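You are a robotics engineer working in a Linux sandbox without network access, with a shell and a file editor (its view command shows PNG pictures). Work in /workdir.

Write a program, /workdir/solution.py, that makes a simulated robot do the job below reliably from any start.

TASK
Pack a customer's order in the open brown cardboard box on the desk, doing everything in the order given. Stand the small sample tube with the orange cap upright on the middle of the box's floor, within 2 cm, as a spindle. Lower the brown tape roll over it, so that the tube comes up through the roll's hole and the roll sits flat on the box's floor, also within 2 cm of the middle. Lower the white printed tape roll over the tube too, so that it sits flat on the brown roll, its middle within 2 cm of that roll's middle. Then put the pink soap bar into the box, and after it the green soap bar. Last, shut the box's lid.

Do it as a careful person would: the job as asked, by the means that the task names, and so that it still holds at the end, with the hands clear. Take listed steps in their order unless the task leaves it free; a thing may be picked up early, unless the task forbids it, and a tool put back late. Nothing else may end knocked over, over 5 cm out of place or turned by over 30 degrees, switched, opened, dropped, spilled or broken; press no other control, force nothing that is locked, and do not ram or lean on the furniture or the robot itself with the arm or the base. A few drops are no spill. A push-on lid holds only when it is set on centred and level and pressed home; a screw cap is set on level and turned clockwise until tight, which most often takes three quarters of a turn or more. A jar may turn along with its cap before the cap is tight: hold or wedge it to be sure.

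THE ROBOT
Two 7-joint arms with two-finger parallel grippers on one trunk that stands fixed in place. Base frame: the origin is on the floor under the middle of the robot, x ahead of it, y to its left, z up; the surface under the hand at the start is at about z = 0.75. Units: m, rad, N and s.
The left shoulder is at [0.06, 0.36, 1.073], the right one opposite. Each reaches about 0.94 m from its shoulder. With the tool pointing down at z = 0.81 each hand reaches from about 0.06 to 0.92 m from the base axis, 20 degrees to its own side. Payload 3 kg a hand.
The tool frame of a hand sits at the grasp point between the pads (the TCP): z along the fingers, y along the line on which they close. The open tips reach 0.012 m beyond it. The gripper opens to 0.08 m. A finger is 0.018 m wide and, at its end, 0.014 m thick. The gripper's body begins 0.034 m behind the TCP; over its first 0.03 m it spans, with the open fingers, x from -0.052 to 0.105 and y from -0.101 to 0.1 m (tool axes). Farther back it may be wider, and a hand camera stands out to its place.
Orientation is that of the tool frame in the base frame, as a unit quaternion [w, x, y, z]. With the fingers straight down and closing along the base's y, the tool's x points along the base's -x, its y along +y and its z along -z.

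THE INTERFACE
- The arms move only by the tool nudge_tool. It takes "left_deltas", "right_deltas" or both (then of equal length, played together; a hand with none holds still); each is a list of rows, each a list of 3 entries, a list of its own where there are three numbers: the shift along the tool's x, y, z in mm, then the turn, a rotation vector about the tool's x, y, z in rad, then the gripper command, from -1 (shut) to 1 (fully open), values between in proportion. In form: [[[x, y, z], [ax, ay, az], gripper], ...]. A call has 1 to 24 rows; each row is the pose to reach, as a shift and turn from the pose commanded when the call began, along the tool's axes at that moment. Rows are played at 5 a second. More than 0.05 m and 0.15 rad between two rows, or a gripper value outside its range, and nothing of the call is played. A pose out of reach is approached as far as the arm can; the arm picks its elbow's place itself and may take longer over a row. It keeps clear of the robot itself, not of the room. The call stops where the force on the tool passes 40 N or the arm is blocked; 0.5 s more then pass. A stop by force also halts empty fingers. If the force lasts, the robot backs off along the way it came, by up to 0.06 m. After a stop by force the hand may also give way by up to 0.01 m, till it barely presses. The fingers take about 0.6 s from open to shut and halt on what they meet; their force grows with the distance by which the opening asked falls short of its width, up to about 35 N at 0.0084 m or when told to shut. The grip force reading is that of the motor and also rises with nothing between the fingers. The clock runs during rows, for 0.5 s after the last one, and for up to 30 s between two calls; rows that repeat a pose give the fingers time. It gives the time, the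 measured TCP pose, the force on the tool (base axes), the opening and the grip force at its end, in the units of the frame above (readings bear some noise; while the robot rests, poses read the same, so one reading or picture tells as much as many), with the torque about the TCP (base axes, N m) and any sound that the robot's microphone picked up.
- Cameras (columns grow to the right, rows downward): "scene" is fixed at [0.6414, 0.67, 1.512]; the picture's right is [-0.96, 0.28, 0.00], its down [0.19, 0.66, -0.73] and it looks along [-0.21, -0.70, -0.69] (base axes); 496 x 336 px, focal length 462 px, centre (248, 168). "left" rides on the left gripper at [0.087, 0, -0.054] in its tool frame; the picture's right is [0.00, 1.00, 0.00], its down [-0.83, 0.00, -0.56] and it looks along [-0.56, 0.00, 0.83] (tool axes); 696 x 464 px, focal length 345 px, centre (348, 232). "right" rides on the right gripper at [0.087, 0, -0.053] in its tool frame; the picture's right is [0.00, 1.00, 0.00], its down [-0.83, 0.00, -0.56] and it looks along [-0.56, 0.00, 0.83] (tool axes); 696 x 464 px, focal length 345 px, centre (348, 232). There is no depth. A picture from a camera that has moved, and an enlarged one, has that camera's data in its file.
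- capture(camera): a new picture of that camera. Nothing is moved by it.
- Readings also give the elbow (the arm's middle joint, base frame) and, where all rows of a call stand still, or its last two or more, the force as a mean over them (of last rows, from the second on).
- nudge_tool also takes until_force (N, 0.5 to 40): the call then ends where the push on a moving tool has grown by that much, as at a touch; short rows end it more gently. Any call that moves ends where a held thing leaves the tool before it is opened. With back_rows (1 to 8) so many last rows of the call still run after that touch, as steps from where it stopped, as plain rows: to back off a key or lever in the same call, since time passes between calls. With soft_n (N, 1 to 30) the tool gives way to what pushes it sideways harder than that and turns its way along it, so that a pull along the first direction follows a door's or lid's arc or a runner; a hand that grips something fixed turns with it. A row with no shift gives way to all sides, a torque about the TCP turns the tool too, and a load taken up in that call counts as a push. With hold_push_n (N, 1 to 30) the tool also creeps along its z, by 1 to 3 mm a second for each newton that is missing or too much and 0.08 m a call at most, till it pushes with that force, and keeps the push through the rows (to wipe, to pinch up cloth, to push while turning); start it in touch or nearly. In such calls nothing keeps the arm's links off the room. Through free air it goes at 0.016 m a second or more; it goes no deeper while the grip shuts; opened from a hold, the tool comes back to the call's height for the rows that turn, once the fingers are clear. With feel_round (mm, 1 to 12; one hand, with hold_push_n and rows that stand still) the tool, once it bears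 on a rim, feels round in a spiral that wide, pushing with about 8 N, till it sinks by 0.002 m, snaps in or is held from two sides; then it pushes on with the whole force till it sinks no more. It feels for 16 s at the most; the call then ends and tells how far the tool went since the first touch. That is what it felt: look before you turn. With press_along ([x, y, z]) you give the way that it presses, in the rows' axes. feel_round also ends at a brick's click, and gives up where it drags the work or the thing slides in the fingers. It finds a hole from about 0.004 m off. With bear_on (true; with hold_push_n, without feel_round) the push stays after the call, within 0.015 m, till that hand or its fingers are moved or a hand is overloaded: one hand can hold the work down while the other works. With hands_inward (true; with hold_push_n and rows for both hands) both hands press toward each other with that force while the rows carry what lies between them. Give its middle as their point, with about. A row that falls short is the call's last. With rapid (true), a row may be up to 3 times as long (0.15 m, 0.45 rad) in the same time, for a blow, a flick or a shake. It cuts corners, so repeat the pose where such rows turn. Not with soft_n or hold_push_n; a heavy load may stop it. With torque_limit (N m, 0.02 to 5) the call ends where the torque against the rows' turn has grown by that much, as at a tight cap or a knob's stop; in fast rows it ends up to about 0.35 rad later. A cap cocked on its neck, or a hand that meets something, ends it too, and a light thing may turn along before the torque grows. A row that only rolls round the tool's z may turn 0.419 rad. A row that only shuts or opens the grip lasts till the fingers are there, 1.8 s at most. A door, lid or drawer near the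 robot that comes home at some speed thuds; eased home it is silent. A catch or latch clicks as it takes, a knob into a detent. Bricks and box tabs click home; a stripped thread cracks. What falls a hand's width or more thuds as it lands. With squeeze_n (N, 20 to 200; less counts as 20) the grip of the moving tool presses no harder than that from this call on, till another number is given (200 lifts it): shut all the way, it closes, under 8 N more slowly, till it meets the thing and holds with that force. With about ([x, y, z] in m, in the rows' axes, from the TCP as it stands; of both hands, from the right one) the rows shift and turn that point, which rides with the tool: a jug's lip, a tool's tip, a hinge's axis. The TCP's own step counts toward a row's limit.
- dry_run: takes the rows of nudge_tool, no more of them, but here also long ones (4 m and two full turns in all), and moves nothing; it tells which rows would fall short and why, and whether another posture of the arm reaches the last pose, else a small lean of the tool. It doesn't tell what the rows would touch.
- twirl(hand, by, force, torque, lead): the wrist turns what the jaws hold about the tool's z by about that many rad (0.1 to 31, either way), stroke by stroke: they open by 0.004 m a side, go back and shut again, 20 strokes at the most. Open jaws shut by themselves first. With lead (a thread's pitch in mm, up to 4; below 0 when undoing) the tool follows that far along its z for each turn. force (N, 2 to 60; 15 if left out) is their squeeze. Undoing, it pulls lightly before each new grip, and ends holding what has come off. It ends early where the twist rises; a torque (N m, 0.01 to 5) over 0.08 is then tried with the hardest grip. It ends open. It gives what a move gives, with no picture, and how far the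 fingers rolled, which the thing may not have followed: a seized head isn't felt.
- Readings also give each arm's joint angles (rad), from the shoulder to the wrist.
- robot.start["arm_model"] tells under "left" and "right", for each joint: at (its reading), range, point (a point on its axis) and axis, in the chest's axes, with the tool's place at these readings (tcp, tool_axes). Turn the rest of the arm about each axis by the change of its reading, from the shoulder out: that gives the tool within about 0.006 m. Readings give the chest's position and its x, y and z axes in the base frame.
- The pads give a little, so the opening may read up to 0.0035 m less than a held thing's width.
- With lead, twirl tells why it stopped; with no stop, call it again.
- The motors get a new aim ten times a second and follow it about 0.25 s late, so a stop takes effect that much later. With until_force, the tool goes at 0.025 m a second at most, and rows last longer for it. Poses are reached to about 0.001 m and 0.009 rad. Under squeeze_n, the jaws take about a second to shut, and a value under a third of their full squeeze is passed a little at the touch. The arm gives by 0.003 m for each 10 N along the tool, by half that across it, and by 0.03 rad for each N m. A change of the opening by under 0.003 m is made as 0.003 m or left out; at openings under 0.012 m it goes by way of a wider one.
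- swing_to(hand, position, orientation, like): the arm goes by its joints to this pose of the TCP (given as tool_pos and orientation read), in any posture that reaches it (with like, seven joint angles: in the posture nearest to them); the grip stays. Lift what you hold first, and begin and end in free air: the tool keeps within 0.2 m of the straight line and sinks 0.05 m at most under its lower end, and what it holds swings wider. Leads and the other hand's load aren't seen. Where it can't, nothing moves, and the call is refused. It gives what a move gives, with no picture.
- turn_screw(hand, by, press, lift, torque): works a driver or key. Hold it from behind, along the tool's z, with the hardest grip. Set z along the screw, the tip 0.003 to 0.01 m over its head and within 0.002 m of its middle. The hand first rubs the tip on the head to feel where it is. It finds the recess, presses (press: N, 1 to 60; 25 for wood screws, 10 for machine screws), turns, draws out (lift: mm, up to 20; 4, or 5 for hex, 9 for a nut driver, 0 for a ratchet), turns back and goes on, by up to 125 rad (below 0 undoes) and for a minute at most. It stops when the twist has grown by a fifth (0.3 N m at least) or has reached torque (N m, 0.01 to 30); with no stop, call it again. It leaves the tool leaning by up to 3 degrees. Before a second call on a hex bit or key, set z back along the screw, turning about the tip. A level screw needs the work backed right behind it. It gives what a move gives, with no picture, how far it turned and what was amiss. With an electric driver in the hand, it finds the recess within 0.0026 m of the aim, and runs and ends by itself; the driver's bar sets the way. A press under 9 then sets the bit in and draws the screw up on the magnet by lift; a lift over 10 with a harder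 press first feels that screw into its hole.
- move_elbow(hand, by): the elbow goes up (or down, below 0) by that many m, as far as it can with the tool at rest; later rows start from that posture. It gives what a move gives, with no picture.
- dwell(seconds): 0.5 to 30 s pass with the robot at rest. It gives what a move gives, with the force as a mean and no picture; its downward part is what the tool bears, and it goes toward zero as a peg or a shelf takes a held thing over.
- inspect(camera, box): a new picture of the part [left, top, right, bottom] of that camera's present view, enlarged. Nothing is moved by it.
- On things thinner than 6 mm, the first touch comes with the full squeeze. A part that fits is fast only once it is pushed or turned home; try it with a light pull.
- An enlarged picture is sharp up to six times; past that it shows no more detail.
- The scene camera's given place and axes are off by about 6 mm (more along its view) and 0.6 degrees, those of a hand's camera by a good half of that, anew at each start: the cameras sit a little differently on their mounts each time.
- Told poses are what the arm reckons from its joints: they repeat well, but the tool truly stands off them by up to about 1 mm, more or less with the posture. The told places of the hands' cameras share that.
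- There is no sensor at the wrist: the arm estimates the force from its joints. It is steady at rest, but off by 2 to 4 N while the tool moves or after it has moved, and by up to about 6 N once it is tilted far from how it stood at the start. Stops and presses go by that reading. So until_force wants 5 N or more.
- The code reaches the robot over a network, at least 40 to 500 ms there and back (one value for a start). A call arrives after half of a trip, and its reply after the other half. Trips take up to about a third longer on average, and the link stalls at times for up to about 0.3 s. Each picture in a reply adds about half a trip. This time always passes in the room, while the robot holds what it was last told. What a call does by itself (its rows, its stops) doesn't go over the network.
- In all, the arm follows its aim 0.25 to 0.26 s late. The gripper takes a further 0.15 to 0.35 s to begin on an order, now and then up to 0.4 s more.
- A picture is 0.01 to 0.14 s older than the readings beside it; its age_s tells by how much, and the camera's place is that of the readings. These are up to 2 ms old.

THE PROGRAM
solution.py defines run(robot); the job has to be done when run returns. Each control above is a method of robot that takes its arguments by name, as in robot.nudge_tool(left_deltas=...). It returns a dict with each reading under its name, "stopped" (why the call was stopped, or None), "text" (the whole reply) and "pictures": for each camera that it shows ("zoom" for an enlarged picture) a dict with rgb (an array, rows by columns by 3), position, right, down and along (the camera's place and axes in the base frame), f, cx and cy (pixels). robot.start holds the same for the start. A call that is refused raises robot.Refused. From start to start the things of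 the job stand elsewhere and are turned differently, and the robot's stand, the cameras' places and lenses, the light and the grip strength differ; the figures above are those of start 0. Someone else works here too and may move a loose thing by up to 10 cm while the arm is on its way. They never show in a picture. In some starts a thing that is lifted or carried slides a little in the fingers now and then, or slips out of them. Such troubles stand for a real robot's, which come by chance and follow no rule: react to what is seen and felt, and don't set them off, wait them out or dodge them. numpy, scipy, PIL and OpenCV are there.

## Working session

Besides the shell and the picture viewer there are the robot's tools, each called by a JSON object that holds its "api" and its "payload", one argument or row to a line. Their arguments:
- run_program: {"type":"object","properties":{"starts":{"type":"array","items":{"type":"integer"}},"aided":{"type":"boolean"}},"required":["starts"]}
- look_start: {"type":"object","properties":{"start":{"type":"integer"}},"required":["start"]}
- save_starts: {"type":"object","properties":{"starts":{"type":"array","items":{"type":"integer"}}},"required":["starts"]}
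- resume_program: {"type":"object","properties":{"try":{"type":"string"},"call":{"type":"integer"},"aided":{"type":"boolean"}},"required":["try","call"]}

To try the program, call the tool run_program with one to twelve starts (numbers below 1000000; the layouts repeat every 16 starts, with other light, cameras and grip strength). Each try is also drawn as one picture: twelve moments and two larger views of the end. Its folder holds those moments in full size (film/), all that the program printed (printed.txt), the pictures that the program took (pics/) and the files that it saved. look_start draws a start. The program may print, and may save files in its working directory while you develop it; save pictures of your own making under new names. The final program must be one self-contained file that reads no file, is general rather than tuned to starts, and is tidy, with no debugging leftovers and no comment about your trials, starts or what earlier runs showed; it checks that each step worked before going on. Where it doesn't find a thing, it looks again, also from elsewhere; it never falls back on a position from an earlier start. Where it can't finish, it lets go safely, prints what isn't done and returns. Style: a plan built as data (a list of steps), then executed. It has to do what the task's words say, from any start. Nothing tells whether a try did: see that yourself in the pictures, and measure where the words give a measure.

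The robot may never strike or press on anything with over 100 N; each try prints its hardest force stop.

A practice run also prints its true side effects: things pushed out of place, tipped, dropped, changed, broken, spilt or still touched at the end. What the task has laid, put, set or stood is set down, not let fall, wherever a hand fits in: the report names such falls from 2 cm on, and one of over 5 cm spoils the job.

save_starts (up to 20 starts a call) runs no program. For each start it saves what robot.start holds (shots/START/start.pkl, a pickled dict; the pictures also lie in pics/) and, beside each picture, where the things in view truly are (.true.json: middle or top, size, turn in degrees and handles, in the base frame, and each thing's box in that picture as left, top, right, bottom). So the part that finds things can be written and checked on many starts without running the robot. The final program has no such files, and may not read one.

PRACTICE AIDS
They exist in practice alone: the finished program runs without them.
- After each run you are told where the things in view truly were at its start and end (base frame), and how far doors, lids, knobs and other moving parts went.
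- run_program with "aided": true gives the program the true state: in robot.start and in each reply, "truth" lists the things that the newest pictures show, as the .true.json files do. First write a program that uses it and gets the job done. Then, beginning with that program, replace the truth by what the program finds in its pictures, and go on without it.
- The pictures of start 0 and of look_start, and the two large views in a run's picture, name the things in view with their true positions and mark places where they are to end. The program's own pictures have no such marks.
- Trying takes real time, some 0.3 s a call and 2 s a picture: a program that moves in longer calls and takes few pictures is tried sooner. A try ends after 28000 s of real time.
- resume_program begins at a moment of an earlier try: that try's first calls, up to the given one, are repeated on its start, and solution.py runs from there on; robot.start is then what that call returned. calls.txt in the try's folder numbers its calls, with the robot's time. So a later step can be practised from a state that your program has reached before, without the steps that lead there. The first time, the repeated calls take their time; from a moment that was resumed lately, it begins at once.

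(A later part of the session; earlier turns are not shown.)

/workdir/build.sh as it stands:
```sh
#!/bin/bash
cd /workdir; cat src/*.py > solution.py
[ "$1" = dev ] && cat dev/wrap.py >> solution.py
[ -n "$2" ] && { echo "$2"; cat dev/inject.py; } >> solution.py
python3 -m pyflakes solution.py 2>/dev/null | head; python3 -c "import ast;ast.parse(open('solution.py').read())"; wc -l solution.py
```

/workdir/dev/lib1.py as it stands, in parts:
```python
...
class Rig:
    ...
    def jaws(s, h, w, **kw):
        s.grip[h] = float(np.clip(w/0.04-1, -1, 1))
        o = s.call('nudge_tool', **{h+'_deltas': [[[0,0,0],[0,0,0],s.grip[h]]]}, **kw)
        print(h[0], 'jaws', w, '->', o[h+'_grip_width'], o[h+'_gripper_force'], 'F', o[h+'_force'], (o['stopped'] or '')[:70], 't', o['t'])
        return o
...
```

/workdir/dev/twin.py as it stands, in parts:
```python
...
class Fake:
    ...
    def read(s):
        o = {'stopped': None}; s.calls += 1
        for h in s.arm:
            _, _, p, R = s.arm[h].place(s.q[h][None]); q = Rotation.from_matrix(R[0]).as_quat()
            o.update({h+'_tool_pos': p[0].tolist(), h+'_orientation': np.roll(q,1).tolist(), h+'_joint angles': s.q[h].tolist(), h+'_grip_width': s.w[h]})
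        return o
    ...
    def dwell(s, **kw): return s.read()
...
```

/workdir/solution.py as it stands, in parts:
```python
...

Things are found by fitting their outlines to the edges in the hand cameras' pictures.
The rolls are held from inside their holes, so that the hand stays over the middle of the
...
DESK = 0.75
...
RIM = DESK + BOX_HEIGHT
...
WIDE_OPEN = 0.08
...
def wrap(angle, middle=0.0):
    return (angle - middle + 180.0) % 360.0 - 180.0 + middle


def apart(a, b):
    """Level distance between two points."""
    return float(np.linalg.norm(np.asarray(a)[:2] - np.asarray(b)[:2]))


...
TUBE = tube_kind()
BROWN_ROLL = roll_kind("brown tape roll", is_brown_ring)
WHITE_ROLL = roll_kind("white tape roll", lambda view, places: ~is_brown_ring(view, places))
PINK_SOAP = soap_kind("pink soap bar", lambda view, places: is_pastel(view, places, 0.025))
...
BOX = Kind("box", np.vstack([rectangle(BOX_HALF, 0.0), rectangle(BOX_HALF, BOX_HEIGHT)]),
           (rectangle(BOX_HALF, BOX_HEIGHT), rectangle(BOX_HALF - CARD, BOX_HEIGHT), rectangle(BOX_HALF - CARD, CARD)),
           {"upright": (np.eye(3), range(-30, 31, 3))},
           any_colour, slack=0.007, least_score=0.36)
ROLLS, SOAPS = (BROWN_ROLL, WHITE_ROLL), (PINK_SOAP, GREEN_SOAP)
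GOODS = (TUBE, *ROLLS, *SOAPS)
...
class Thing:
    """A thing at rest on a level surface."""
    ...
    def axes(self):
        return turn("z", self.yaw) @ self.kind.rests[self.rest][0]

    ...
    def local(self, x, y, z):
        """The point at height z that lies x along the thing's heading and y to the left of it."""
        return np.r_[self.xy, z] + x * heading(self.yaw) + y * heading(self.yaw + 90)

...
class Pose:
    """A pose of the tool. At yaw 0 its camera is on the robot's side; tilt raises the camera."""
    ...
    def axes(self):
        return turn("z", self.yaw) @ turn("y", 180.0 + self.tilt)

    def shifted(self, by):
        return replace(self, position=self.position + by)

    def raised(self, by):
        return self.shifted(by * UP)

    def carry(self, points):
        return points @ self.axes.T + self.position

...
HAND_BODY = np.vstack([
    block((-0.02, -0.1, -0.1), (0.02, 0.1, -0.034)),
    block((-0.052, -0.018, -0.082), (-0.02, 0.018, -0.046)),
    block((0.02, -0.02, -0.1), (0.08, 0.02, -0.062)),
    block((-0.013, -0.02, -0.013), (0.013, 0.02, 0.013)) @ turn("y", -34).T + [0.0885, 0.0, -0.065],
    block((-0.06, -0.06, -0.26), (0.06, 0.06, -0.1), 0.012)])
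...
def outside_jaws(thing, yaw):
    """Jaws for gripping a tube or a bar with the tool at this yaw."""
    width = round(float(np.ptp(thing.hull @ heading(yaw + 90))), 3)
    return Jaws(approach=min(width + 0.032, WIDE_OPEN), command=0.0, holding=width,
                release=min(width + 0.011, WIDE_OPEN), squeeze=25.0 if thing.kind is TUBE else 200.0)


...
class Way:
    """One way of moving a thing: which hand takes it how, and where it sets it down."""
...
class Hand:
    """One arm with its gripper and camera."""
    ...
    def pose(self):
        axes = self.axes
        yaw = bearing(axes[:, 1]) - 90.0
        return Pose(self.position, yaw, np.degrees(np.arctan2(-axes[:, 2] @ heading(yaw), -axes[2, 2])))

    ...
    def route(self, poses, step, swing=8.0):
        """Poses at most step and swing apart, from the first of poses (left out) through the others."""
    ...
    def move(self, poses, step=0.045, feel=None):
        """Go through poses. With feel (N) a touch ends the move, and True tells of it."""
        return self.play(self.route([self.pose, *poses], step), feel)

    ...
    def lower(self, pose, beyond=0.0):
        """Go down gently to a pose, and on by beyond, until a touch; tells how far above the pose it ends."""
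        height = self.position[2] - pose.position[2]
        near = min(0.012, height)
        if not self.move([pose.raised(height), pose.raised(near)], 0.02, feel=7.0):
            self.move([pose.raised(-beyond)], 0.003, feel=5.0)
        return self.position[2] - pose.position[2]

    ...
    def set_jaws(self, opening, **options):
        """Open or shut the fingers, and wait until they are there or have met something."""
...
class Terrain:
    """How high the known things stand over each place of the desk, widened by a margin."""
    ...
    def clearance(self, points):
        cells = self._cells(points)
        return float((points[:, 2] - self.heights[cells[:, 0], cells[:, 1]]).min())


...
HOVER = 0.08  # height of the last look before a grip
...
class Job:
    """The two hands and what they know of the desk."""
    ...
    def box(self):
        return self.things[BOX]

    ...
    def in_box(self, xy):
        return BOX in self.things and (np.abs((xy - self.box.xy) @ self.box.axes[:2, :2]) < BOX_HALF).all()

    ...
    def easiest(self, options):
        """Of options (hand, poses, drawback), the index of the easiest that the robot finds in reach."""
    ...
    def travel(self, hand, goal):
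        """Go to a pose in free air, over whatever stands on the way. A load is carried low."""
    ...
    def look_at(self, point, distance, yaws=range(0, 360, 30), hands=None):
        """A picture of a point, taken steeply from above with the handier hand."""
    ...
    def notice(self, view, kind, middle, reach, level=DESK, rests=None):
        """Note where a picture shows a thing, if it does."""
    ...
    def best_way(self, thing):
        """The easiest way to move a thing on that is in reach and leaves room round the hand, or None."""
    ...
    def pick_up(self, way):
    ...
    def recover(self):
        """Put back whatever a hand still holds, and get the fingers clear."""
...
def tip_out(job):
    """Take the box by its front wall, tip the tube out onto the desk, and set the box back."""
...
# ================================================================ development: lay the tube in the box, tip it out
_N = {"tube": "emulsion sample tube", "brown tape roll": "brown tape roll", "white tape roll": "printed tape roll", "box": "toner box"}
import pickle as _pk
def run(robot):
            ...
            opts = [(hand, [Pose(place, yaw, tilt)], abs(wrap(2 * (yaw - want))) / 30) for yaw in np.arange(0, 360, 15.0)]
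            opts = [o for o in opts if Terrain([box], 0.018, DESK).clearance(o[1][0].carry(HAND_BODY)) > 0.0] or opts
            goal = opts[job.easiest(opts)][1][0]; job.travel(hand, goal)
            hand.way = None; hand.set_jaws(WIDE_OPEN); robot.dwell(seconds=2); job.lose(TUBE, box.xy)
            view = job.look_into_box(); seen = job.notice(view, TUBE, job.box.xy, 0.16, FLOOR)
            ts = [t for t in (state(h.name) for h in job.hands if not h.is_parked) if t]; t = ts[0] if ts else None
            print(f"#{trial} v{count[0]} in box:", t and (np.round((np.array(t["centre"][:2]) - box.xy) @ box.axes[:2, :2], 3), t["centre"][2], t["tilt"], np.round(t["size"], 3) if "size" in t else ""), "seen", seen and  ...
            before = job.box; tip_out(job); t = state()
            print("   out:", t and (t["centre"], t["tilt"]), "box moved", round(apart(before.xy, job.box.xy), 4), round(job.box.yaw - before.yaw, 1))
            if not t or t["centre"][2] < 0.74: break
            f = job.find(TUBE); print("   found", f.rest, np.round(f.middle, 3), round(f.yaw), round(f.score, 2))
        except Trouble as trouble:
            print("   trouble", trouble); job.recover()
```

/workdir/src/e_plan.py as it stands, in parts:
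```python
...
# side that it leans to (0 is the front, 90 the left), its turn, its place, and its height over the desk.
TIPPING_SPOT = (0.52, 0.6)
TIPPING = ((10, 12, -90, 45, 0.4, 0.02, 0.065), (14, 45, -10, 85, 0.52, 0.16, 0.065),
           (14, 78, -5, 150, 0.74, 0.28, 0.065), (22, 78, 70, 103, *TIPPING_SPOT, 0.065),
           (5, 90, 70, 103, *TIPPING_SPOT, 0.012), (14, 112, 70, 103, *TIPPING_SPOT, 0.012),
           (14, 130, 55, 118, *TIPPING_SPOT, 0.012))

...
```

View /tmp/y.png

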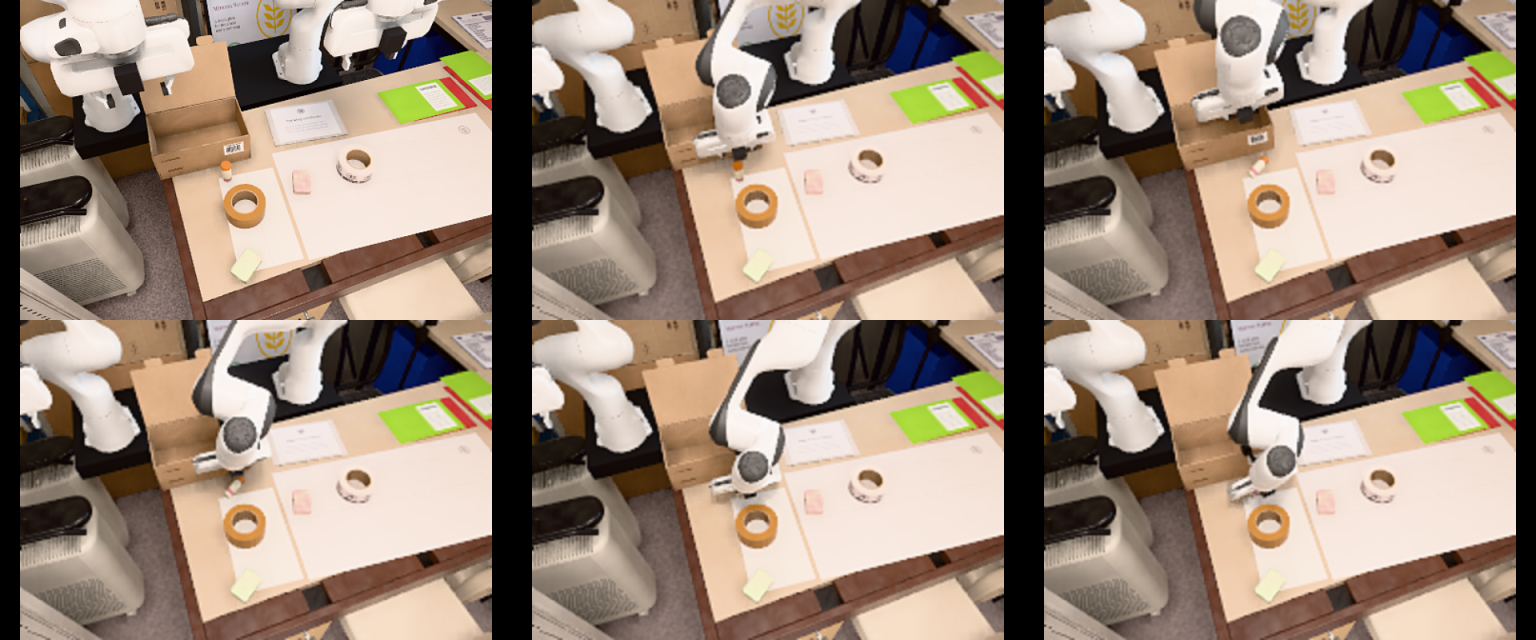

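View /tmp/z.png

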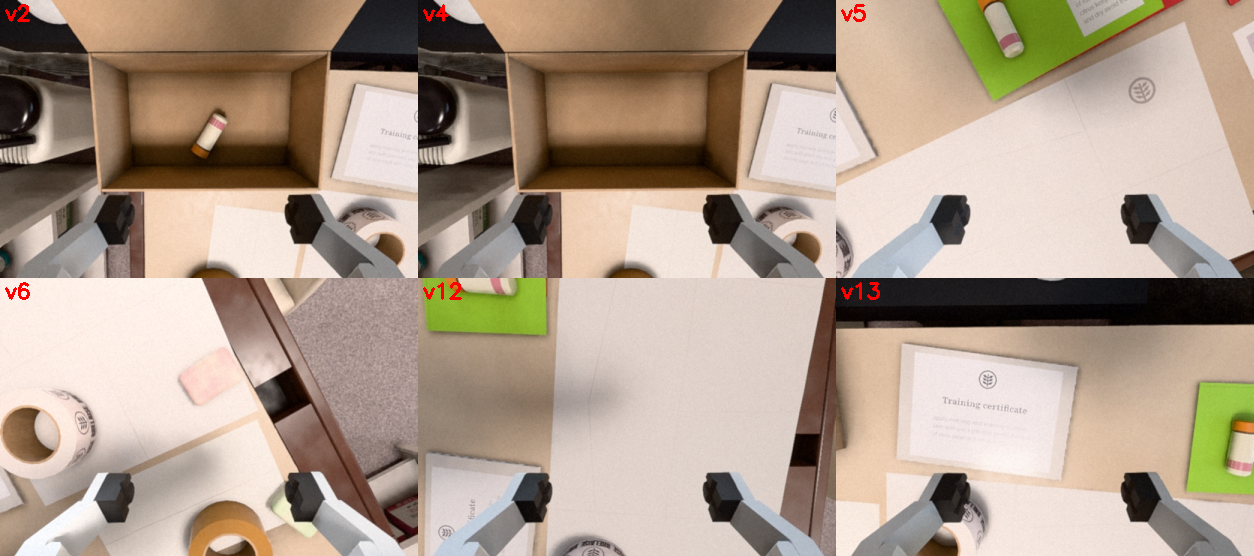

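```bash
cd /workdir && cat > dev/pour5.py <<'EOF'

# ================================================================ development: lay the tube in the box, tip it out
_N = {"tube": "emulsion sample tube", "brown tape roll": "brown tape roll", "white tape roll": "printed tape roll", "box": "toner box"}
def run(robot):
    job = Job(robot); rng = np.random.default_rng(int(robot.start["pictures"]["scene"]["rgb"].sum()))
    def update(truth):
        T = [t for t in truth if "centre" in t]; soaps = [t for t in T if "soap" in t["name"]]
        for k in (BOX, *GOODS):
            t = next((t for t in T if t["name"] == _N.get(k.name)), None) if k not in SOAPS else (soaps.pop() if soaps else None)
            if t:
                th = Thing(k, next(iter(k.rests)), np.array(t["centre"][:2]), t["yaw"] - (90 if k is BOX else 0), DESK, 0.9)
                if k is TUBE and 45 < t["tilt"] < 135:
                    th = replace(th, rest="lying", level=t["centre"][2] - 0.014); th = replace(th, xy=2 * th.xy - th.middle)
                job.things[k] = th
        return {t["name"]: t for t in T}
    update(robot.start["truth"]); job.spots = {k: job.things[k].xy for k in GOODS if k in job.things}
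    def state(cam="scene"): return update(robot.capture(camera=cam)["truth"]).get(_N["tube"])
    Job.look_into_box = lambda self: None
    play = Hand.play
    def play2(self, route, feel=None):
        if len(route) < 100 or not _WATCH: return play(self, route, feel)
        i = 0; lever = (job.box.position - self.position) @ self.axes; rel = self.axes.T @ job.box.axes; out = []
        for j in _WATCH + [len(route)]:
            play(self, route[i:j]); i = j
            T = {t["name"]: t for t in robot.capture(camera="scene")["truth"] if "centre" in t}; t = T.get(_N["tube"])
            out.append(f"{j}:" + (str(np.round((np.array(t["centre"]) - self.position - self.axes @ lever) @ (self.axes @ rel) * 1000).astype(int).tolist()).replace(" ", "") if t else "-"))
        print("   ", *out)
    Hand.play = play2
    for trial in range(_TRIALS):
        try:
            job.travel(job.hands[0], job.hands[0].home); t = state(); thing = job.things[TUBE]
            if not job.in_box(thing.xy):
                if thing.rest == "upright": way = job.best_way(thing)
                else:
                    hand = job.hands[1]; ways = [Way(hand, outside_jaws(thing, thing.yaw), thing, g, thing, g) for g in (Pose(np.r_[thing.middle, thing.level + 0.018], thing.yaw + a) for a in (0, 180))]
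                    way = ways[job.easiest([(hand, [w.grip.raised(HOVER), w.grip], 0) for w in ways])]
                hand = way.hand; hand.opening = way.jaws.approach; job.travel(hand, way.grip.raised(HOVER)); job.things.pop(TUBE); job.pick_up(way); box = job.box
                tilt = way.grip.tilt if way.thing.rest == "lying" else 75.0
                want = rng.uniform(0, 180); place = box.local(rng.uniform(-0.01, 0.03), rng.uniform(-0.08, 0.08), RIM + (0.05 if abs(tilt) < 30 else 0.09))
                opts = [(hand, [Pose(place, yaw, tilt)], abs(wrap(2 * (yaw - want))) / 30) for yaw in np.arange(0, 360, 15.0)]
                opts = [o for o in opts if Terrain([box], 0.018, DESK).clearance(o[1][0].carry(HAND_BODY)) > 0.0] or opts
                goal = opts[job.easiest(opts)][1][0]; job.travel(hand, goal)
                hand.way = None; hand.set_jaws(WIDE_OPEN); robot.dwell(seconds=1)
            job.travel(job.hands[1], job.hands[1].home.raised(0.0).shifted([-0.0, -0.35, 0])); t = state("left"); box = job.box
            if t and not job.in_box(np.array(t["centre"][:2])): print("not in box"); continue
            print(f"#{trial} in box:", t and (np.round((np.array(t["centre"][:2]) - box.xy) @ box.axes[:2, :2], 3).tolist(), round(t["yaw"] - box.yaw), t["tilt"]))
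            tip_out(job); t = state()
            print("   out:", t and (t["centre"], t["yaw"], t["tilt"]), "box moved", round(apart(box.xy, job.box.xy), 4))
            if not t or t["centre"][2] < 0.74: break
        except Trouble as trouble:
            print("   trouble", trouble); job.recover()
EOF
(cat src/*.py; echo "_TRIALS=4; _WATCH=[42,64,76,83,90]"; cat dev/pour5.py) > solution.py
```

```text
(no output)
```

{"api": "run_program", "payload": {
  "starts": [2,9,4],
  "aided": true
}}

```text
start 2: the program ran to its end; ended at 149 s after 65 calls; force stops 0; side effects: test tube tipped; picture: runs/039_start2/film.png
truly, at the start (base frame, m): emulsion sample tube middle [0.457, 0.075, 0.788], turned 124.0 degrees; toner box top [0.288, -0.098, 0.754], turned 92.0 degrees; brown tape roll middle [0.629, -0.08, 0.774], turned 2.0 degrees; printed tape roll middle [0.496, 0.195, 0.774], turned 176.0 degrees; unstamped soap bar middle [0.729, 0.145, 0.762], turned 2.0 degrees; toner box middle [0.288, -0.098, 0.806], turned 92.0 degrees; unstamped soap bar middle [0.745, -0.089, 0.762], turned 112.0 degrees; toner box lid middle [0.157, -0.102, 0.94], turned to 120.0 degrees (shut 0.0, open 130.0)
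truly, at the end (base frame, m): emulsion sample tube middle [0.416, 0.585, 0.765], turned 70.0 degrees; toner box top [0.287, -0.098, 0.754], turned 92.0 degrees; brown tape roll middle [0.629, -0.08, 0.774], turned 2.0 degrees; printed tape roll middle [0.496, 0.195, 0.774], turned 176.0 degrees; unstamped soap bar middle [0.729, 0.145, 0.762], turned 2.0 degrees; toner box middle [0.287, -0.098, 0.806], turned 92.0 degrees; unstamped soap bar middle [0.745, -0.089, 0.762], turned 112.0 degrees; toner box lid middle [0.157, -0.102, 0.94], turned to 119.7 degrees (shut 0.0, open 130.0); green folder middle [0.361, 0.695, 0.755], its own corners [[0.439, 0.562, 0.75], [0.447, 0.822, 0.754], [0.283, 0.827, 0.754], [0.275, 0.567, 0.752]], 100% lying open; red board folder middle [0.366, 0.745, 0.752], turned 87.0 degrees; large white wrapping sheet middle [0.622, 0.455, 0.75], its own corners [[0.766, 0.069, 0.75], [0.837, 0.806, 0.75], [0.478, 0.84, 0.751], [0.407, 0.104, 0.75]], 100% lying open; certificate holder middle [0.318, 0.26, 0.752], turned 82.0 degrees; red board folder middle [0.36, 0.978, 0.752], turned 2.0 degrees; green folder middle [0.312, 0.995, 0.755], its own corners [[0.182, 0.913, 0.753], [0.442, 0.913, 0.755], [0.442, 1.077, 0.754], [0.182, 1.077, 0.752]], 100% lying open
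truly, parts that move: toner box lid turns from 0 (shut) to 130 (open) degrees: 120 at the start, 119.6 to 120.1 on the way, 119.7 at the end; top desk pedestal drawer slides from 0 (shut) to 425 (open) mm: 0 at the start, 0 to 0 on the way, 0 at the end
#0 in box: ([0.012, 0.008], 58, 89)
    42:[68,-101,18] 64:[68,100,16] 76:[68,100,18] 83:[68,100,30] 90:[54,115,168] 102:[67,102,203]
   out: ([0.414, 0.591, 0.766], 71.0, 87) box moved 0.001
   trouble the hand met something above the tube
   trouble the hand met something above the tube
   trouble the hand met something above the tube

start 9: the program crashed; ended at 95 s after 49 calls; force stops 0; side effects: test tube tipped; test tube was dropped, not set down; picture: runs/039_start9/film.png
truly, at the start (base frame, m): emulsion sample tube middle [0.454, -0.057, 0.788], turned 136.0 degrees; brown tape roll middle [0.572, -0.04, 0.774], turned 7.0 degrees; printed tape roll middle [0.548, 0.325, 0.774], turned -7.0 degrees; unstamped soap bar middle [0.546, 0.145, 0.762], turned 160.0 degrees; toner box middle [0.311, -0.102, 0.806], turned 87.0 degrees; unstamped soap bar middle [0.729, -0.089, 0.762], turned 126.0 degrees; toner box lid middle [0.18, -0.095, 0.94], turned to 120.0 degrees (shut 0.0, open 130.0)
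truly, at the end (base frame, m): emulsion sample tube middle [0.367, 0.644, 0.768], turned 66.0 degrees; brown tape roll middle [0.572, -0.04, 0.774], turned 7.0 degrees; printed tape roll middle [0.548, 0.325, 0.774], turned -7.0 degrees; unstamped soap bar middle [0.546, 0.145, 0.762], turned 160.0 degrees; toner box middle [0.312, -0.101, 0.806], turned 87.0 degrees; unstamped soap bar middle [0.729, -0.089, 0.762], turned 126.0 degrees; toner box lid middle [0.181, -0.093, 0.94], turned to 119.8 degrees (shut 0.0, open 130.0); wrapping paper offcut middle [0.6, -0.012, 0.75], its own corners [[0.741, -0.111, 0.75], [0.757, 0.058, 0.75], [0.459, 0.087, 0.75], [0.443, -0.082, 0.75]], 100% lying open
truly, parts that move: toner box lid turns from 0 (shut) to 130 (open) degrees: 120 at the start, 119.7 to 120.1 on the way, 119.8 at the end; top desk pedestal drawer slides from 0 (shut) to 425 (open) mm: 0 at the start, 0 to 0 on the way, 0 at the end
#0 in box: ([0.0, -0.063], 154, 89)
    42:[68,-100,18] 64:[68,100,18] 76:[68,100,18] 83:[62,114,180] 90:[66,83,202] 102:[68,66,234]
   out: ([0.367, 0.644, 0.768], 66.0, 89) box moved 0.0014
Traceback (most recent call last):
  File "solution.py", line 1509, in run
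    way = ways[job.easiest([(hand, [w.grip.raised(HOVER), w.grip], 0) for w in ways])]
          ~~~~^^^^^^^^^^^^^^^^^^^^^^^^^^^^^^^^^^^^^^^^^^^^^^^^^^^^^^^^^^^^^^^^^^^^^^^^
TypeError: list indices must be integers or slices, not NoneType

start 4: the program crashed; ended at 105 s after 48 calls; force stops 0; side effects: test tube tipped; test tube was dropped, not set down; picture: runs/039_start4/film.png
truly, at the start (base frame, m): emulsion sample tube middle [0.559, 0.042, 0.788], turned 135.0 degrees; brown tape roll middle [0.535, -0.092, 0.774], turned 72.0 degrees; printed tape roll middle [0.533, 0.176, 0.774], turned -78.0 degrees; unstamped soap bar middle [0.731, 0.146, 0.762], turned 168.0 degrees; toner box middle [0.349, -0.142, 0.806], turned 93.0 degrees; unstamped soap bar middle [0.712, -0.11, 0.762], turned 73.0 degrees; toner box lid middle [0.218, -0.148, 0.94], turned to 120.0 degrees (shut 0.0, open 130.0)
truly, at the end (base frame, m): emulsion sample tube middle [0.451, 0.47, 0.764], turned 97.0 degrees; toner box top [0.35, -0.143, 0.754], turned 93.0 degrees; brown tape roll middle [0.535, -0.092, 0.774], turned 72.0 degrees; printed tape roll middle [0.533, 0.176, 0.774], turned -78.0 degrees; unstamped soap bar middle [0.731, 0.146, 0.762], turned 168.0 degrees; toner box middle [0.35, -0.143, 0.806], turned 93.0 degrees; unstamped soap bar middle [0.712, -0.11, 0.762], turned 73.0 degrees; toner box lid middle [0.219, -0.15, 0.94], turned to 119.7 degrees (shut 0.0, open 130.0); wrapping paper offcut middle [0.6, -0.012, 0.75], its own corners [[0.741, -0.111, 0.75], [0.757, 0.058, 0.75], [0.459, 0.087, 0.75], [0.443, -0.082, 0.75]], 100% lying open
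truly, parts that move: toner box lid turns from 0 (shut) to 130 (open) degrees: 120 at the start, 119.7 to 120.1 on the way, 119.7 at the end; top desk pedestal drawer slides from 0 (shut) to 425 (open) mm: 0 at the start, 0 to 0 on the way, 0 at the end
#0 in box: ([0.002, -0.025], 119, 89)
    42:[45,-126,18] 64:[67,100,20] 76:[67,100,21] 83:[67,100,24] 90:[62,117,157] 102:[-34,187,192]
   out: ([0.451, 0.47, 0.764], 97.0, 89) box moved 0.0014
Traceback (most recent call last):
  File "solution.py", line 1509, in run
    way = ways[job.easiest([(hand, [w.grip.raised(HOVER), w.grip], 0) for w in ways])]
          ~~~~^^^^^^^^^^^^^^^^^^^^^^^^^^^^^^^^^^^^^^^^^^^^^^^^^^^^^^^^^^^^^^^^^^^^^^^^
TypeError: list indices must be integers or slices, not NoneType
```

```bash
cd /workdir && python3 - <<'EOF'
p='src/e_plan.py'; s=open(p).read()
s=s.replace("TIPPING_SPOT = (0.52, 0.6)","TIPPING_SPOT = (0.55, 0.6)")
s=s.replace("(22, 78, 70, 103, *TIPPING_SPOT, 0.065)","(22, 78, 70, 100, *TIPPING_SPOT, 0.065)").replace("(5, 90, 70, 103, *TIPPING_SPOT, 0.012), (14, 112, 70, 103, *TIPPING_SPOT, 0.012)","(5, 90, 85, 85, *TIPPING_SPOT, 0.012), (14, 112, 85, 85, *TIPPING_SPOT, 0.012)").replace("(14, 130, 55, 118,","(14, 130, 55, 115,")
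open(p,'w').write(s)
s=open('dev/pour5.py').read()
s=s.replace("for g in (Pose(np.r_[thing.middle, thing.level + 0.018], thing.yaw + a) for a in (0, 180))]","for g in (Pose(np.r_[thing.middle, thing.level + 0.018], thing.yaw + a, b) for a in (0, 180) for b in (0, -15, 20))]")
s=s.replace("way = ways[job.easiest([(hand, [w.grip.raised(HOVER), w.grip], 0) for w in ways])]","way = ways[job.easiest([(hand, [w.grip.raised(HOVER), w.grip], 0) for w in ways]) or 0]")
s=s.replace("goal = opts[job.easiest(opts)][1][0]","goal = opts[job.easiest(opts) or 0][1][0]")
s=s.replace("level=t[\"centre\"][2] - 0.014)","level=t[\"centre\"][2] - 0.013)")
open('dev/pour5.py','w').write(s)
EOF
./build.sh; python3 dev/pour4.py 1 3 4 5 9 15; (cat src/*.py; echo "_TRIALS=4; _WATCH=[64,76,80,84,88,94]"; cat dev/pour5.py) > solution.py
```

```text
1472 solution.py
1 0 [ 0.29 -0.1 ] 97 [-0.024, -0.112, -0.13, 0.058, 0.521, 0.037, 0.122, 0.097, 0.103] [11 27 67 68 82 96 94 63  0]
3 0 [ 0.31 -0.03] 97 [-0.022, -0.112, -0.128, 0.063, 0.558, 0.035, 0.122, 0.096, 0.132] [19 27 67 68 82 57 94 63  4]
4 0 [ 0.35 -0.14] 97 [-0.026, -0.112, -0.132, 0.064, 0.507, 0.046, 0.124, 0.099, 0.156] [13 27 68 68 82 57 94 63  5]
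5 0 [ 0.34 -0.14] 97 [-0.026, -0.112, -0.132, 0.062, 0.507, 0.045, 0.123, 0.099, 0.146] [13 27 67 68 82 57 94 63  5]
9 0 [ 0.31 -0.1 ] 97 [-0.024, -0.112, -0.126, 0.074, 0.614, 0.032, 0.122, 0.096, 0.124] [13 27 68 68 82 58 94 63  0]
15 0 [ 0.29 -0.1 ] 97 [-0.024, -0.112, -0.132, 0.066, 0.525, 0.044, 0.124, 0.097, 0.103] [11 27 68 68 82 58 94 63  0]
```

{"api": "run_program", "payload": {
  "starts": [2,9,4],
  "aided": true
}}

```text
start 2: the program ran to its end; ended at 263 s after 112 calls; force stops 0; side effects: test tube tipped; picture: runs/040_start2/film.png
truly, at the start (base frame, m): emulsion sample tube middle [0.457, 0.075, 0.788], turned 124.0 degrees; toner box top [0.288, -0.098, 0.754], turned 92.0 degrees; brown tape roll middle [0.629, -0.08, 0.774], turned 2.0 degrees; printed tape roll middle [0.496, 0.195, 0.774], turned 176.0 degrees; unstamped soap bar middle [0.729, 0.145, 0.762], turned 2.0 degrees; toner box middle [0.288, -0.098, 0.806], turned 92.0 degrees; unstamped soap bar middle [0.745, -0.089, 0.762], turned 112.0 degrees; toner box lid middle [0.157, -0.102, 0.94], turned to 120.0 degrees (shut 0.0, open 130.0)
truly, at the end (base frame, m): emulsion sample tube middle [0.453, 0.666, 0.767], turned -101.0 degrees; toner box top [0.288, -0.102, 0.754], turned 92.0 degrees; brown tape roll middle [0.629, -0.08, 0.774], turned 2.0 degrees; printed tape roll middle [0.496, 0.195, 0.774], turned 176.0 degrees; unstamped soap bar middle [0.729, 0.145, 0.762], turned 2.0 degrees; toner box middle [0.288, -0.102, 0.806], turned 92.0 degrees; unstamped soap bar middle [0.745, -0.089, 0.762], turned 112.0 degrees; toner box lid middle [0.157, -0.107, 0.94], turned to 119.9 degrees (shut 0.0, open 130.0); green folder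 middle [0.361, 0.695, 0.755], its own corners [[0.438, 0.562, 0.754], [0.448, 0.822, 0.755], [0.284, 0.828, 0.755], [0.274, 0.568, 0.754]], 100% lying open; red board folder middle [0.366, 0.745, 0.752], turned 87.0 degrees; large white wrapping sheet middle [0.622, 0.455, 0.75], its own corners [[0.766, 0.07, 0.75], [0.836, 0.806, 0.75], [0.478, 0.84, 0.751], [0.407, 0.104, 0.75]], 100% lying open; red board folder middle [0.36, 0.978, 0.752], turned 2.0 degrees; certificate holder middle [0.318, 0.26, 0.752], turned 82.0 degrees
truly, parts that move: toner box lid turns from 0 (shut) to 130 (open) degrees: 120 at the start, 119.8 to 120.2 on the way, 119.9 at the end; top desk pedestal drawer slides from 0 (shut) to 425 (open) mm: 0 at the start, 0 to 0 on the way, 0 at the end
#0 in box: ([0.018, 0.003], 58, 89)
    64:[67,100,25] 76:[68,100,28] 80:[67,100,28] 84:[67,100,54] 88:[88,109,193] 94:[91,57,203] 102:[101,52,227]
   out: ([0.446, 0.667, 0.767], -88.0, 84) box moved 0.002
#1 in box: ([0.003, 0.038], 159, 89)
    64:[70,101,18] 76:[67,100,20] 80:[67,101,21] 84:[73,146,183] 88:[88,109,191] 94:[93,57,200] 102:[104,53,224]
   out: ([0.448, 0.667, 0.767], -101.0, 85) box moved 0.002
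   trouble the hand met something above the tube
   trouble the hand met something above the tube

start 9: the program ran to its end; ended at 135 s after 77 calls; force stops 0; side effects: test tube tipped; picture: runs/040_start9/film.png
truly, at the start (base frame, m): emulsion sample tube middle [0.454, -0.057, 0.788], turned 136.0 degrees; brown tape roll middle [0.572, -0.04, 0.774], turned 7.0 degrees; printed tape roll middle [0.548, 0.325, 0.774], turned -7.0 degrees; unstamped soap bar middle [0.546, 0.145, 0.762], turned 160.0 degrees; toner box middle [0.311, -0.102, 0.806], turned 87.0 degrees; unstamped soap bar middle [0.729, -0.089, 0.762], turned 126.0 degrees; toner box lid middle [0.18, -0.095, 0.94], turned to 120.0 degrees (shut 0.0, open 130.0)
truly, at the end (base frame, m): emulsion sample tube middle [0.371, 0.67, 0.768], turned 169.0 degrees; brown tape roll middle [0.572, -0.04, 0.774], turned 7.0 degrees; printed tape roll middle [0.548, 0.325, 0.774], turned -7.0 degrees; unstamped soap bar middle [0.546, 0.145, 0.762], turned 160.0 degrees; toner box middle [0.312, -0.102, 0.806], turned 87.0 degrees; unstamped soap bar middle [0.729, -0.089, 0.762], turned 126.0 degrees; toner box lid middle [0.181, -0.094, 0.94], turned to 119.9 degrees (shut 0.0, open 130.0); green folder middle [0.362, 0.695, 0.755], its own corners [[0.439, 0.562, 0.753], [0.448, 0.822, 0.755], [0.285, 0.828, 0.755], [0.275, 0.568, 0.754]], 100% lying open; red board folder middle [0.366, 0.745, 0.752], turned 87.0 degrees; red board folder middle [0.36, 0.978, 0.752], turned 2.0 degrees; green folder middle [0.312, 0.995, 0.755], its own corners [[0.182, 0.913, 0.753], [0.442, 0.913, 0.755], [0.442, 1.077, 0.754], [0.182, 1.077, 0.752]], 100% lying open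; large white wrapping sheet middle [0.622, 0.455, 0.75], its own corners [[0.766, 0.069, 0.75], [0.837, 0.806, 0.75], [0.478, 0.841, 0.751], [0.407, 0.104, 0.75]], 100% lying open; certificate holder middle [0.318, 0.26, 0.752], turned 82.0 degrees
truly, parts that move: toner box lid turns from 0 (shut) to 130 (open) degrees: 120 at the start, 119.8 to 120.2 on the way, 119.9 at the end; top desk pedestal drawer slides from 0 (shut) to 425 (open) mm: 0 at the start, 0 to 0 on the way, 0 at the end
   trouble the tube slipped out of the fingers
#1 in box: ([-0.004, -0.067], 65, 89)
    64:[46,124,17] 76:[42,124,99] 80:[40,129,239] 84:[43,116,258] 88:[51,78,262] 94:[47,26,267] 102:[50,24,287]
   out: ([0.372, 0.67, 0.768], 169.0, 89) box moved 0.001
   trouble the hand met something above the tube
   trouble the hand met something above the tube

start 4: the program ran to its end; ended at 137 s after 69 calls; force stops 0; side effects: test tube tipped; picture: runs/040_start4/film.png
truly, at the start (base frame, m): emulsion sample tube middle [0.559, 0.042, 0.788], turned 135.0 degrees; brown tape roll middle [0.535, -0.092, 0.774], turned 72.0 degrees; printed tape roll middle [0.533, 0.176, 0.774], turned -78.0 degrees; unstamped soap bar middle [0.731, 0.146, 0.762], turned 168.0 degrees; toner box middle [0.349, -0.142, 0.806], turned 93.0 degrees; unstamped soap bar middle [0.712, -0.11, 0.762], turned 73.0 degrees; toner box lid middle [0.218, -0.148, 0.94], turned to 120.0 degrees (shut 0.0, open 130.0)
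truly, at the end (base frame, m): emulsion sample tube middle [0.368, 0.651, 0.768], turned 178.0 degrees; toner box top [0.35, -0.142, 0.754], turned 93.0 degrees; brown tape roll middle [0.535, -0.092, 0.774], turned 72.0 degrees; printed tape roll middle [0.533, 0.176, 0.774], turned -78.0 degrees; unstamped soap bar middle [0.731, 0.146, 0.762], turned 168.0 degrees; toner box middle [0.35, -0.142, 0.806], turned 93.0 degrees; unstamped soap bar middle [0.712, -0.11, 0.762], turned 73.0 degrees; toner box lid middle [0.219, -0.149, 0.94], turned to 119.7 degrees (shut 0.0, open 130.0); green folder middle [0.362, 0.695, 0.755], its own corners [[0.439, 0.562, 0.753], [0.448, 0.822, 0.755], [0.285, 0.828, 0.755], [0.276, 0.568, 0.754]], 100% lying open; red board folder middle [0.366, 0.745, 0.752], turned 87.0 degrees; large white wrapping sheet middle [0.622, 0.455, 0.75], its own corners [[0.766, 0.069, 0.75], [0.836, 0.806, 0.75], [0.478, 0.84, 0.751], [0.407, 0.104, 0.75]], 100% lying open; red board folder middle [0.36, 0.978, 0.752], turned 2.0 degrees; green folder middle [0.312, 0.995, 0.755], its own corners [[0.182, 0.913, 0.753], [0.442, 0.913, 0.755], [0.442, 1.077, 0.754], [0.182, 1.077, 0.752]], 100% lying open; certificate holder middle [0.318, 0.26, 0.752], turned 82.0 degrees
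truly, parts that move: toner box lid turns from 0 (shut) to 130 (open) degrees: 120 at the start, 119.7 to 120 on the way, 119.7 at the end; top desk pedestal drawer slides from 0 (shut) to 425 (open) mm: 0 at the start, 0 to 0 on the way, 0 at the end
#0 in box: ([0.011, -0.019], 118, 89)
    64:[45,123,16] 76:[40,127,216] 80:[38,130,235] 84:[43,116,257] 88:[52,79,261] 94:[46,27,265] 102:[53,25,286]
   out: ([0.368, 0.651, 0.768], 177.0, 89) box moved 0.001
   trouble the hand met something above the tube
   trouble the hand met something above the tube
   trouble the hand met something above the tube
```

```bash
cd /workdir && cat > dev/roll1.py <<'EOF'

# ================================================================ development: how far does the tube roll
_N = {"tube": "emulsion sample tube", "brown tape roll": "brown tape roll", "white tape roll": "printed tape roll", "box": "toner box"}
def run(robot):
    job = Job(robot); T = [t for t in robot.start["truth"] if "centre" in t]; soaps = [t for t in T if "soap" in t["name"]]
    for k in (BOX, *GOODS):
        t = next((t for t in T if t["name"] == _N.get(k.name)), None) if k not in SOAPS else (soaps.pop() if soaps else None)
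        if t: job.things[k] = Thing(k, next(iter(k.rests)), np.array(t["centre"][:2]), t["yaw"] - (90 if k is BOX else 0), DESK, 0.9)
    def state():
        o = robot.capture(camera="scene"); t = next((t for t in o["truth"] if t["name"] == _N["tube"]), None); return o.get("t"), t
    hand = job.hands[1]; tube = job.things.pop(TUBE); g = Pose(np.r_[tube.xy, tube.top - 0.01], 0.0, -15.0); jaws = outside_jaws(tube, 0)
    way = Way(hand, jaws, tube, g, tube, g); hand.opening = jaws.approach; job.travel(hand, g.raised(HOVER)); job.pick_up(way)
    job.travel(hand, Pose(np.array([0.6, 0.4, 0.95]), 0.0, -15.0)); hand.move([Pose(np.array([0.6, 0.4, 0.9]), 0.0, 60.0)]); hand.lower(Pose(np.array([0.6, 0.4, 0.785]), 0.0, 60.0))
    hand.way = None; hand.set_jaws(0.06); hand.move([hand.pose.raised(0.1)]); hand.set_jaws(0.0)
    for v, s in ((0.05, 1), (0.1, 1), (0.15, -1), (0.2, 1), (0.24, -1)):
        _, t = state(); c = np.array(t["centre"]); print("v", v, "from", t["centre"], t["yaw"], t["tilt"])
        start = Pose(np.array([c[0], c[1] - s * 0.06, 0.772]), 0.0, 0.0); job.travel(hand, start.raised(0.06)); hand.move([start], 0.02)
        hand.move([start.shifted([0, s * 0.085, 0])], v / 5); print("  hand", hand.readings["t"], np.round(hand.position, 3))
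        for i in range(4):
            tt, t = state(); print("  ", tt, t and t["centre"]); robot.dwell(seconds=0.5 * (i + 1))
        hand.move([hand.pose.raised(0.08)])
EOF
cat src/*.py dev/roll1.py > solution.py
```

```text
(no output)
```

{"api": "run_program", "payload": {
  "starts": [2],
  "aided": true
}}

```text
start 2: the program ran to its end; ended at 137 s after 79 calls; force stops 0; side effects: test tube tipped; picture: runs/041_start2/film.png
truly, at the start (base frame, m): emulsion sample tube middle [0.457, 0.075, 0.788], turned 124.0 degrees; toner box top [0.288, -0.098, 0.754], turned 92.0 degrees; brown tape roll middle [0.629, -0.08, 0.774], turned 2.0 degrees; printed tape roll middle [0.496, 0.195, 0.774], turned 176.0 degrees; unstamped soap bar middle [0.729, 0.145, 0.762], turned 2.0 degrees; toner box middle [0.288, -0.098, 0.806], turned 92.0 degrees; unstamped soap bar middle [0.745, -0.089, 0.762], turned 112.0 degrees; toner box lid middle [0.157, -0.102, 0.94], turned to 120.0 degrees (shut 0.0, open 130.0)
truly, at the end (base frame, m): emulsion sample tube middle [0.573, 0.446, 0.764], turned 93.0 degrees; toner box top [0.288, -0.098, 0.754], turned 92.0 degrees; brown tape roll middle [0.629, -0.08, 0.774], turned 2.0 degrees; printed tape roll middle [0.496, 0.195, 0.774], turned 176.0 degrees; unstamped soap bar middle [0.729, 0.145, 0.762], turned 2.0 degrees; toner box middle [0.288, -0.098, 0.806], turned 92.0 degrees; unstamped soap bar middle [0.745, -0.089, 0.762], turned 112.0 degrees; toner box lid middle [0.157, -0.102, 0.94], turned to 120.0 degrees (shut 0.0, open 130.0); large white wrapping sheet middle [0.622, 0.455, 0.75], its own corners [[0.766, 0.069, 0.75], [0.837, 0.806, 0.75], [0.478, 0.84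, 0.751], [0.407, 0.104, 0.75]], 100% lying open; green folder middle [0.362, 0.695, 0.755], its own corners [[0.439, 0.562, 0.753], [0.448, 0.822, 0.755], [0.285, 0.828, 0.755], [0.276, 0.568, 0.754]], 100% lying open; certificate holder middle [0.318, 0.26, 0.752], turned 82.0 degrees; red board folder middle [0.366, 0.745, 0.752], turned 87.0 degrees
truly, parts that move: toner box lid turns from 0 (shut) to 130 (open) degrees: 120 at the start, 120 to 120 on the way, 120 at the end; top desk pedestal drawer slides from 0 (shut) to 425 (open) mm: 0 at the start, 0 to 0 on the way, 0 at the end
v 0.05 from [0.574, 0.392, 0.764] 93.0 89
  hand 45.3 [0.574 0.417 0.772]
   None [0.574, 0.444, 0.764]
   None [0.574, 0.444, 0.764]
   None [0.574, 0.444, 0.764]
   None [0.574, 0.444, 0.764]
v 0.1 from [0.574, 0.444, 0.764] 93.0 89
  hand 65.1 [0.575 0.469 0.772]
   None [0.574, 0.496, 0.764]
   None [0.574, 0.496, 0.764]
   None [0.574, 0.496, 0.764]
   None [0.574, 0.496, 0.764]
v 0.15 from [0.574, 0.496, 0.764] 93.0 89
  hand 84.6 [0.574 0.472 0.772]
   None [0.573, 0.445, 0.764]
   None [0.573, 0.445, 0.764]
   None [0.573, 0.445, 0.764]
   None [0.573, 0.445, 0.764]
v 0.2 from [0.573, 0.446, 0.764] 93.0 89
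  hand 104.0 [0.574 0.471 0.772]
   None [0.574, 0.498, 0.764]
   None [0.574, 0.498, 0.764]
   None [0.574, 0.498, 0.764]
   None [0.574, 0.498, 0.764]
v 0.24 from [0.574, 0.498, 0.764] 93.0 89
  hand 123.1 [0.574 0.474 0.773]
   None [0.573, 0.446, 0.764]
   None [0.573, 0.446, 0.764]
   None [0.573, 0.446, 0.764]
   None [0.573, 0.446, 0.764]
```

```bash
cd /workdir && python3 - <<'EOF'
s=open('dev/pour5.py').read()
s=s.replace("""th = replace(th, rest="lying", level=t["centre"][2] - 0.013); th = replace(th, xy=2 * th.xy - th.middle)""","""th = replace(th, rest="lying", level=t["centre"][2] - 0.013)""")
s=s.replace("""            if not job.in_box(thing.xy):
""","""            if not job.in_box(thing.xy):
                if thing.rest != "upright":
                    thing = job.notice(job.look_at((*thing.xy, DESK), 0.28, hands=job.hands[1:]), TUBE, thing.xy, 0.07, thing.level)
                    if not thing: print("unseen"); continue
""")
s=s.replace("want = rng.uniform(0, 180)","want = _WANT(rng)").replace("len(route) < 100","len(route) < 80 or np.linalg.norm(route[-1].position - route[-2].position) > 1e-9")
open('dev/pour5.py','w').write(s)
EOF
cat > /tmp/par.py <<'EOF'
_TRIALS=3; _WATCH=[52,62,68,74,80,86]; _WANT=lambda rng: rng.uniform(-25,25)
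TIPPING_SPOT = (0.68, 0.48)
TIPPING = ((0+1,0,90,0,0.3,-0.1,0.065),(10, 20, 90, 35, 0.4, 0.02, 0.065), (14, 45, 88, 60, 0.55, 0.2, 0.065), (16, 78, 86, 75, *TIPPING_SPOT, 0.065),
           (7, 87, 86, 75, *TIPPING_SPOT, 0.004), (36, 99, 85, 76, *TIPPING_SPOT, 0.004))
EOF
(cat src/*.py /tmp/par.py dev/pour5.py) > solution.py; sed -i 's/(0+1,0,90,0,0.3,-0.1,0.065)/(3,0,90,0,0.31,-0.09,0.065)/' solution.py
```

```text
(no output)
```

{"api": "run_program", "payload": {
  "starts": [2,6],
  "aided": true
}}

```text
start 2: the program ran to its end; ended at 110 s after 47 calls; force stops 0; side effects: test tube tipped; test tube on the floor; test tube was dropped, not set down; picture: runs/042_start2/film.png
truly, at the start (base frame, m): emulsion sample tube middle [0.457, 0.075, 0.788], turned 124.0 degrees; toner box top [0.288, -0.098, 0.754], turned 92.0 degrees; brown tape roll middle [0.629, -0.08, 0.774], turned 2.0 degrees; printed tape roll middle [0.496, 0.195, 0.774], turned 176.0 degrees; unstamped soap bar middle [0.729, 0.145, 0.762], turned 2.0 degrees; toner box middle [0.288, -0.098, 0.806], turned 92.0 degrees; unstamped soap bar middle [0.745, -0.089, 0.762], turned 112.0 degrees; toner box lid middle [0.157, -0.102, 0.94], turned to 120.0 degrees (shut 0.0, open 130.0)
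truly, at the end (base frame, m): toner box top [0.288, -0.099, 0.754], turned 92.0 degrees; brown tape roll middle [0.629, -0.08, 0.774], turned 2.0 degrees; printed tape roll middle [0.496, 0.195, 0.774], turned 176.0 degrees; unstamped soap bar middle [0.729, 0.145, 0.762], turned 2.0 degrees; toner box middle [0.288, -0.099, 0.806], turned 92.0 degrees; unstamped soap bar middle [0.745, -0.089, 0.762], turned 112.0 degrees; toner box lid middle [0.156, -0.104, 0.94], turned to 120.3 degrees (shut 0.0, open 130.0); wrapping paper offcut middle [0.6, -0.012, 0.75], its own corners [[0.741, -0.111, 0.75], [0.757, 0.058, 0.75], [0.459, 0.087, 0.75], [0.443, -0.082, 0.75]], 100% lying open
truly, parts that move: toner box lid turns from 0 (shut) to 130 (open) degrees: 120 at the start, 120 to 120.3 on the way, 120.3 at the end; top desk pedestal drawer slides from 0 (shut) to 425 (open) mm: 0 at the start, 0 to 0 on the way, 0 at the end
#0 in box: ([0.0, 0.004], 89, 89)
    52:[-5,123,17] 62:[-4,123,16] 68:[-4,124,16] 74:[-4,124,17] 80:[-3,124,18] 86:[-4,124,16] 95:[-134,237,511]
   out: ([0.213, 0.437, 0.014], -114.0, 89) box moved 0.001

start 6: the program ran to its end; ended at 95 s after 47 calls; force stops 0; side effects: test tube tipped; test tube on the floor; test tube was dropped, not set down; picture: runs/042_start6/film.png
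truly, at the start (base frame, m): emulsion sample tube middle [0.447, -0.019, 0.788], turned -106.0 degrees; toner box top [0.288, -0.098, 0.754], turned 92.0 degrees; brown tape roll middle [0.565, -0.033, 0.774], turned 30.0 degrees; printed tape roll middle [0.544, 0.261, 0.774], turned -14.0 degrees; unstamped soap bar middle [0.705, 0.079, 0.762], turned -93.0 degrees; toner box middle [0.288, -0.098, 0.806], turned 92.0 degrees; unstamped soap bar middle [0.707, -0.083, 0.762], turned 6.0 degrees; toner box lid middle [0.157, -0.102, 0.94], turned to 120.0 degrees (shut 0.0, open 130.0)
truly, at the end (base frame, m): toner box top [0.288, -0.098, 0.754], turned 92.0 degrees; brown tape roll middle [0.565, -0.033, 0.774], turned 30.0 degrees; printed tape roll middle [0.544, 0.261, 0.774], turned -14.0 degrees; unstamped soap bar middle [0.705, 0.079, 0.762], turned -93.0 degrees; toner box middle [0.288, -0.098, 0.806], turned 92.0 degrees; unstamped soap bar middle [0.707, -0.083, 0.762], turned 6.0 degrees; toner box lid middle [0.157, -0.102, 0.94], turned to 120.2 degrees (shut 0.0, open 130.0); wrapping paper offcut middle [0.6, -0.012, 0.75], its own corners [[0.741, -0.111, 0.75], [0.757, 0.059, 0.75], [0.459, 0.087, 0.75], [0.443, -0.082, 0.75]], 100% lying open
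truly, parts that move: toner box lid turns from 0 (shut) to 130 (open) degrees: 120 at the start, 120 to 120.2 on the way, 120.2 at the end
#0 in box: ([0.006, 0.043], -62, 89)
    52:[-41,125,17] 62:[-41,125,17] 68:[-42,124,46] 74:[-42,125,70] 80:[-51,132,226] 86:[-111,98,492] 95:[-35,815,686]
   out: ([0.125, 0.54, 0.014], -144.0, 89) box moved 0.0
```

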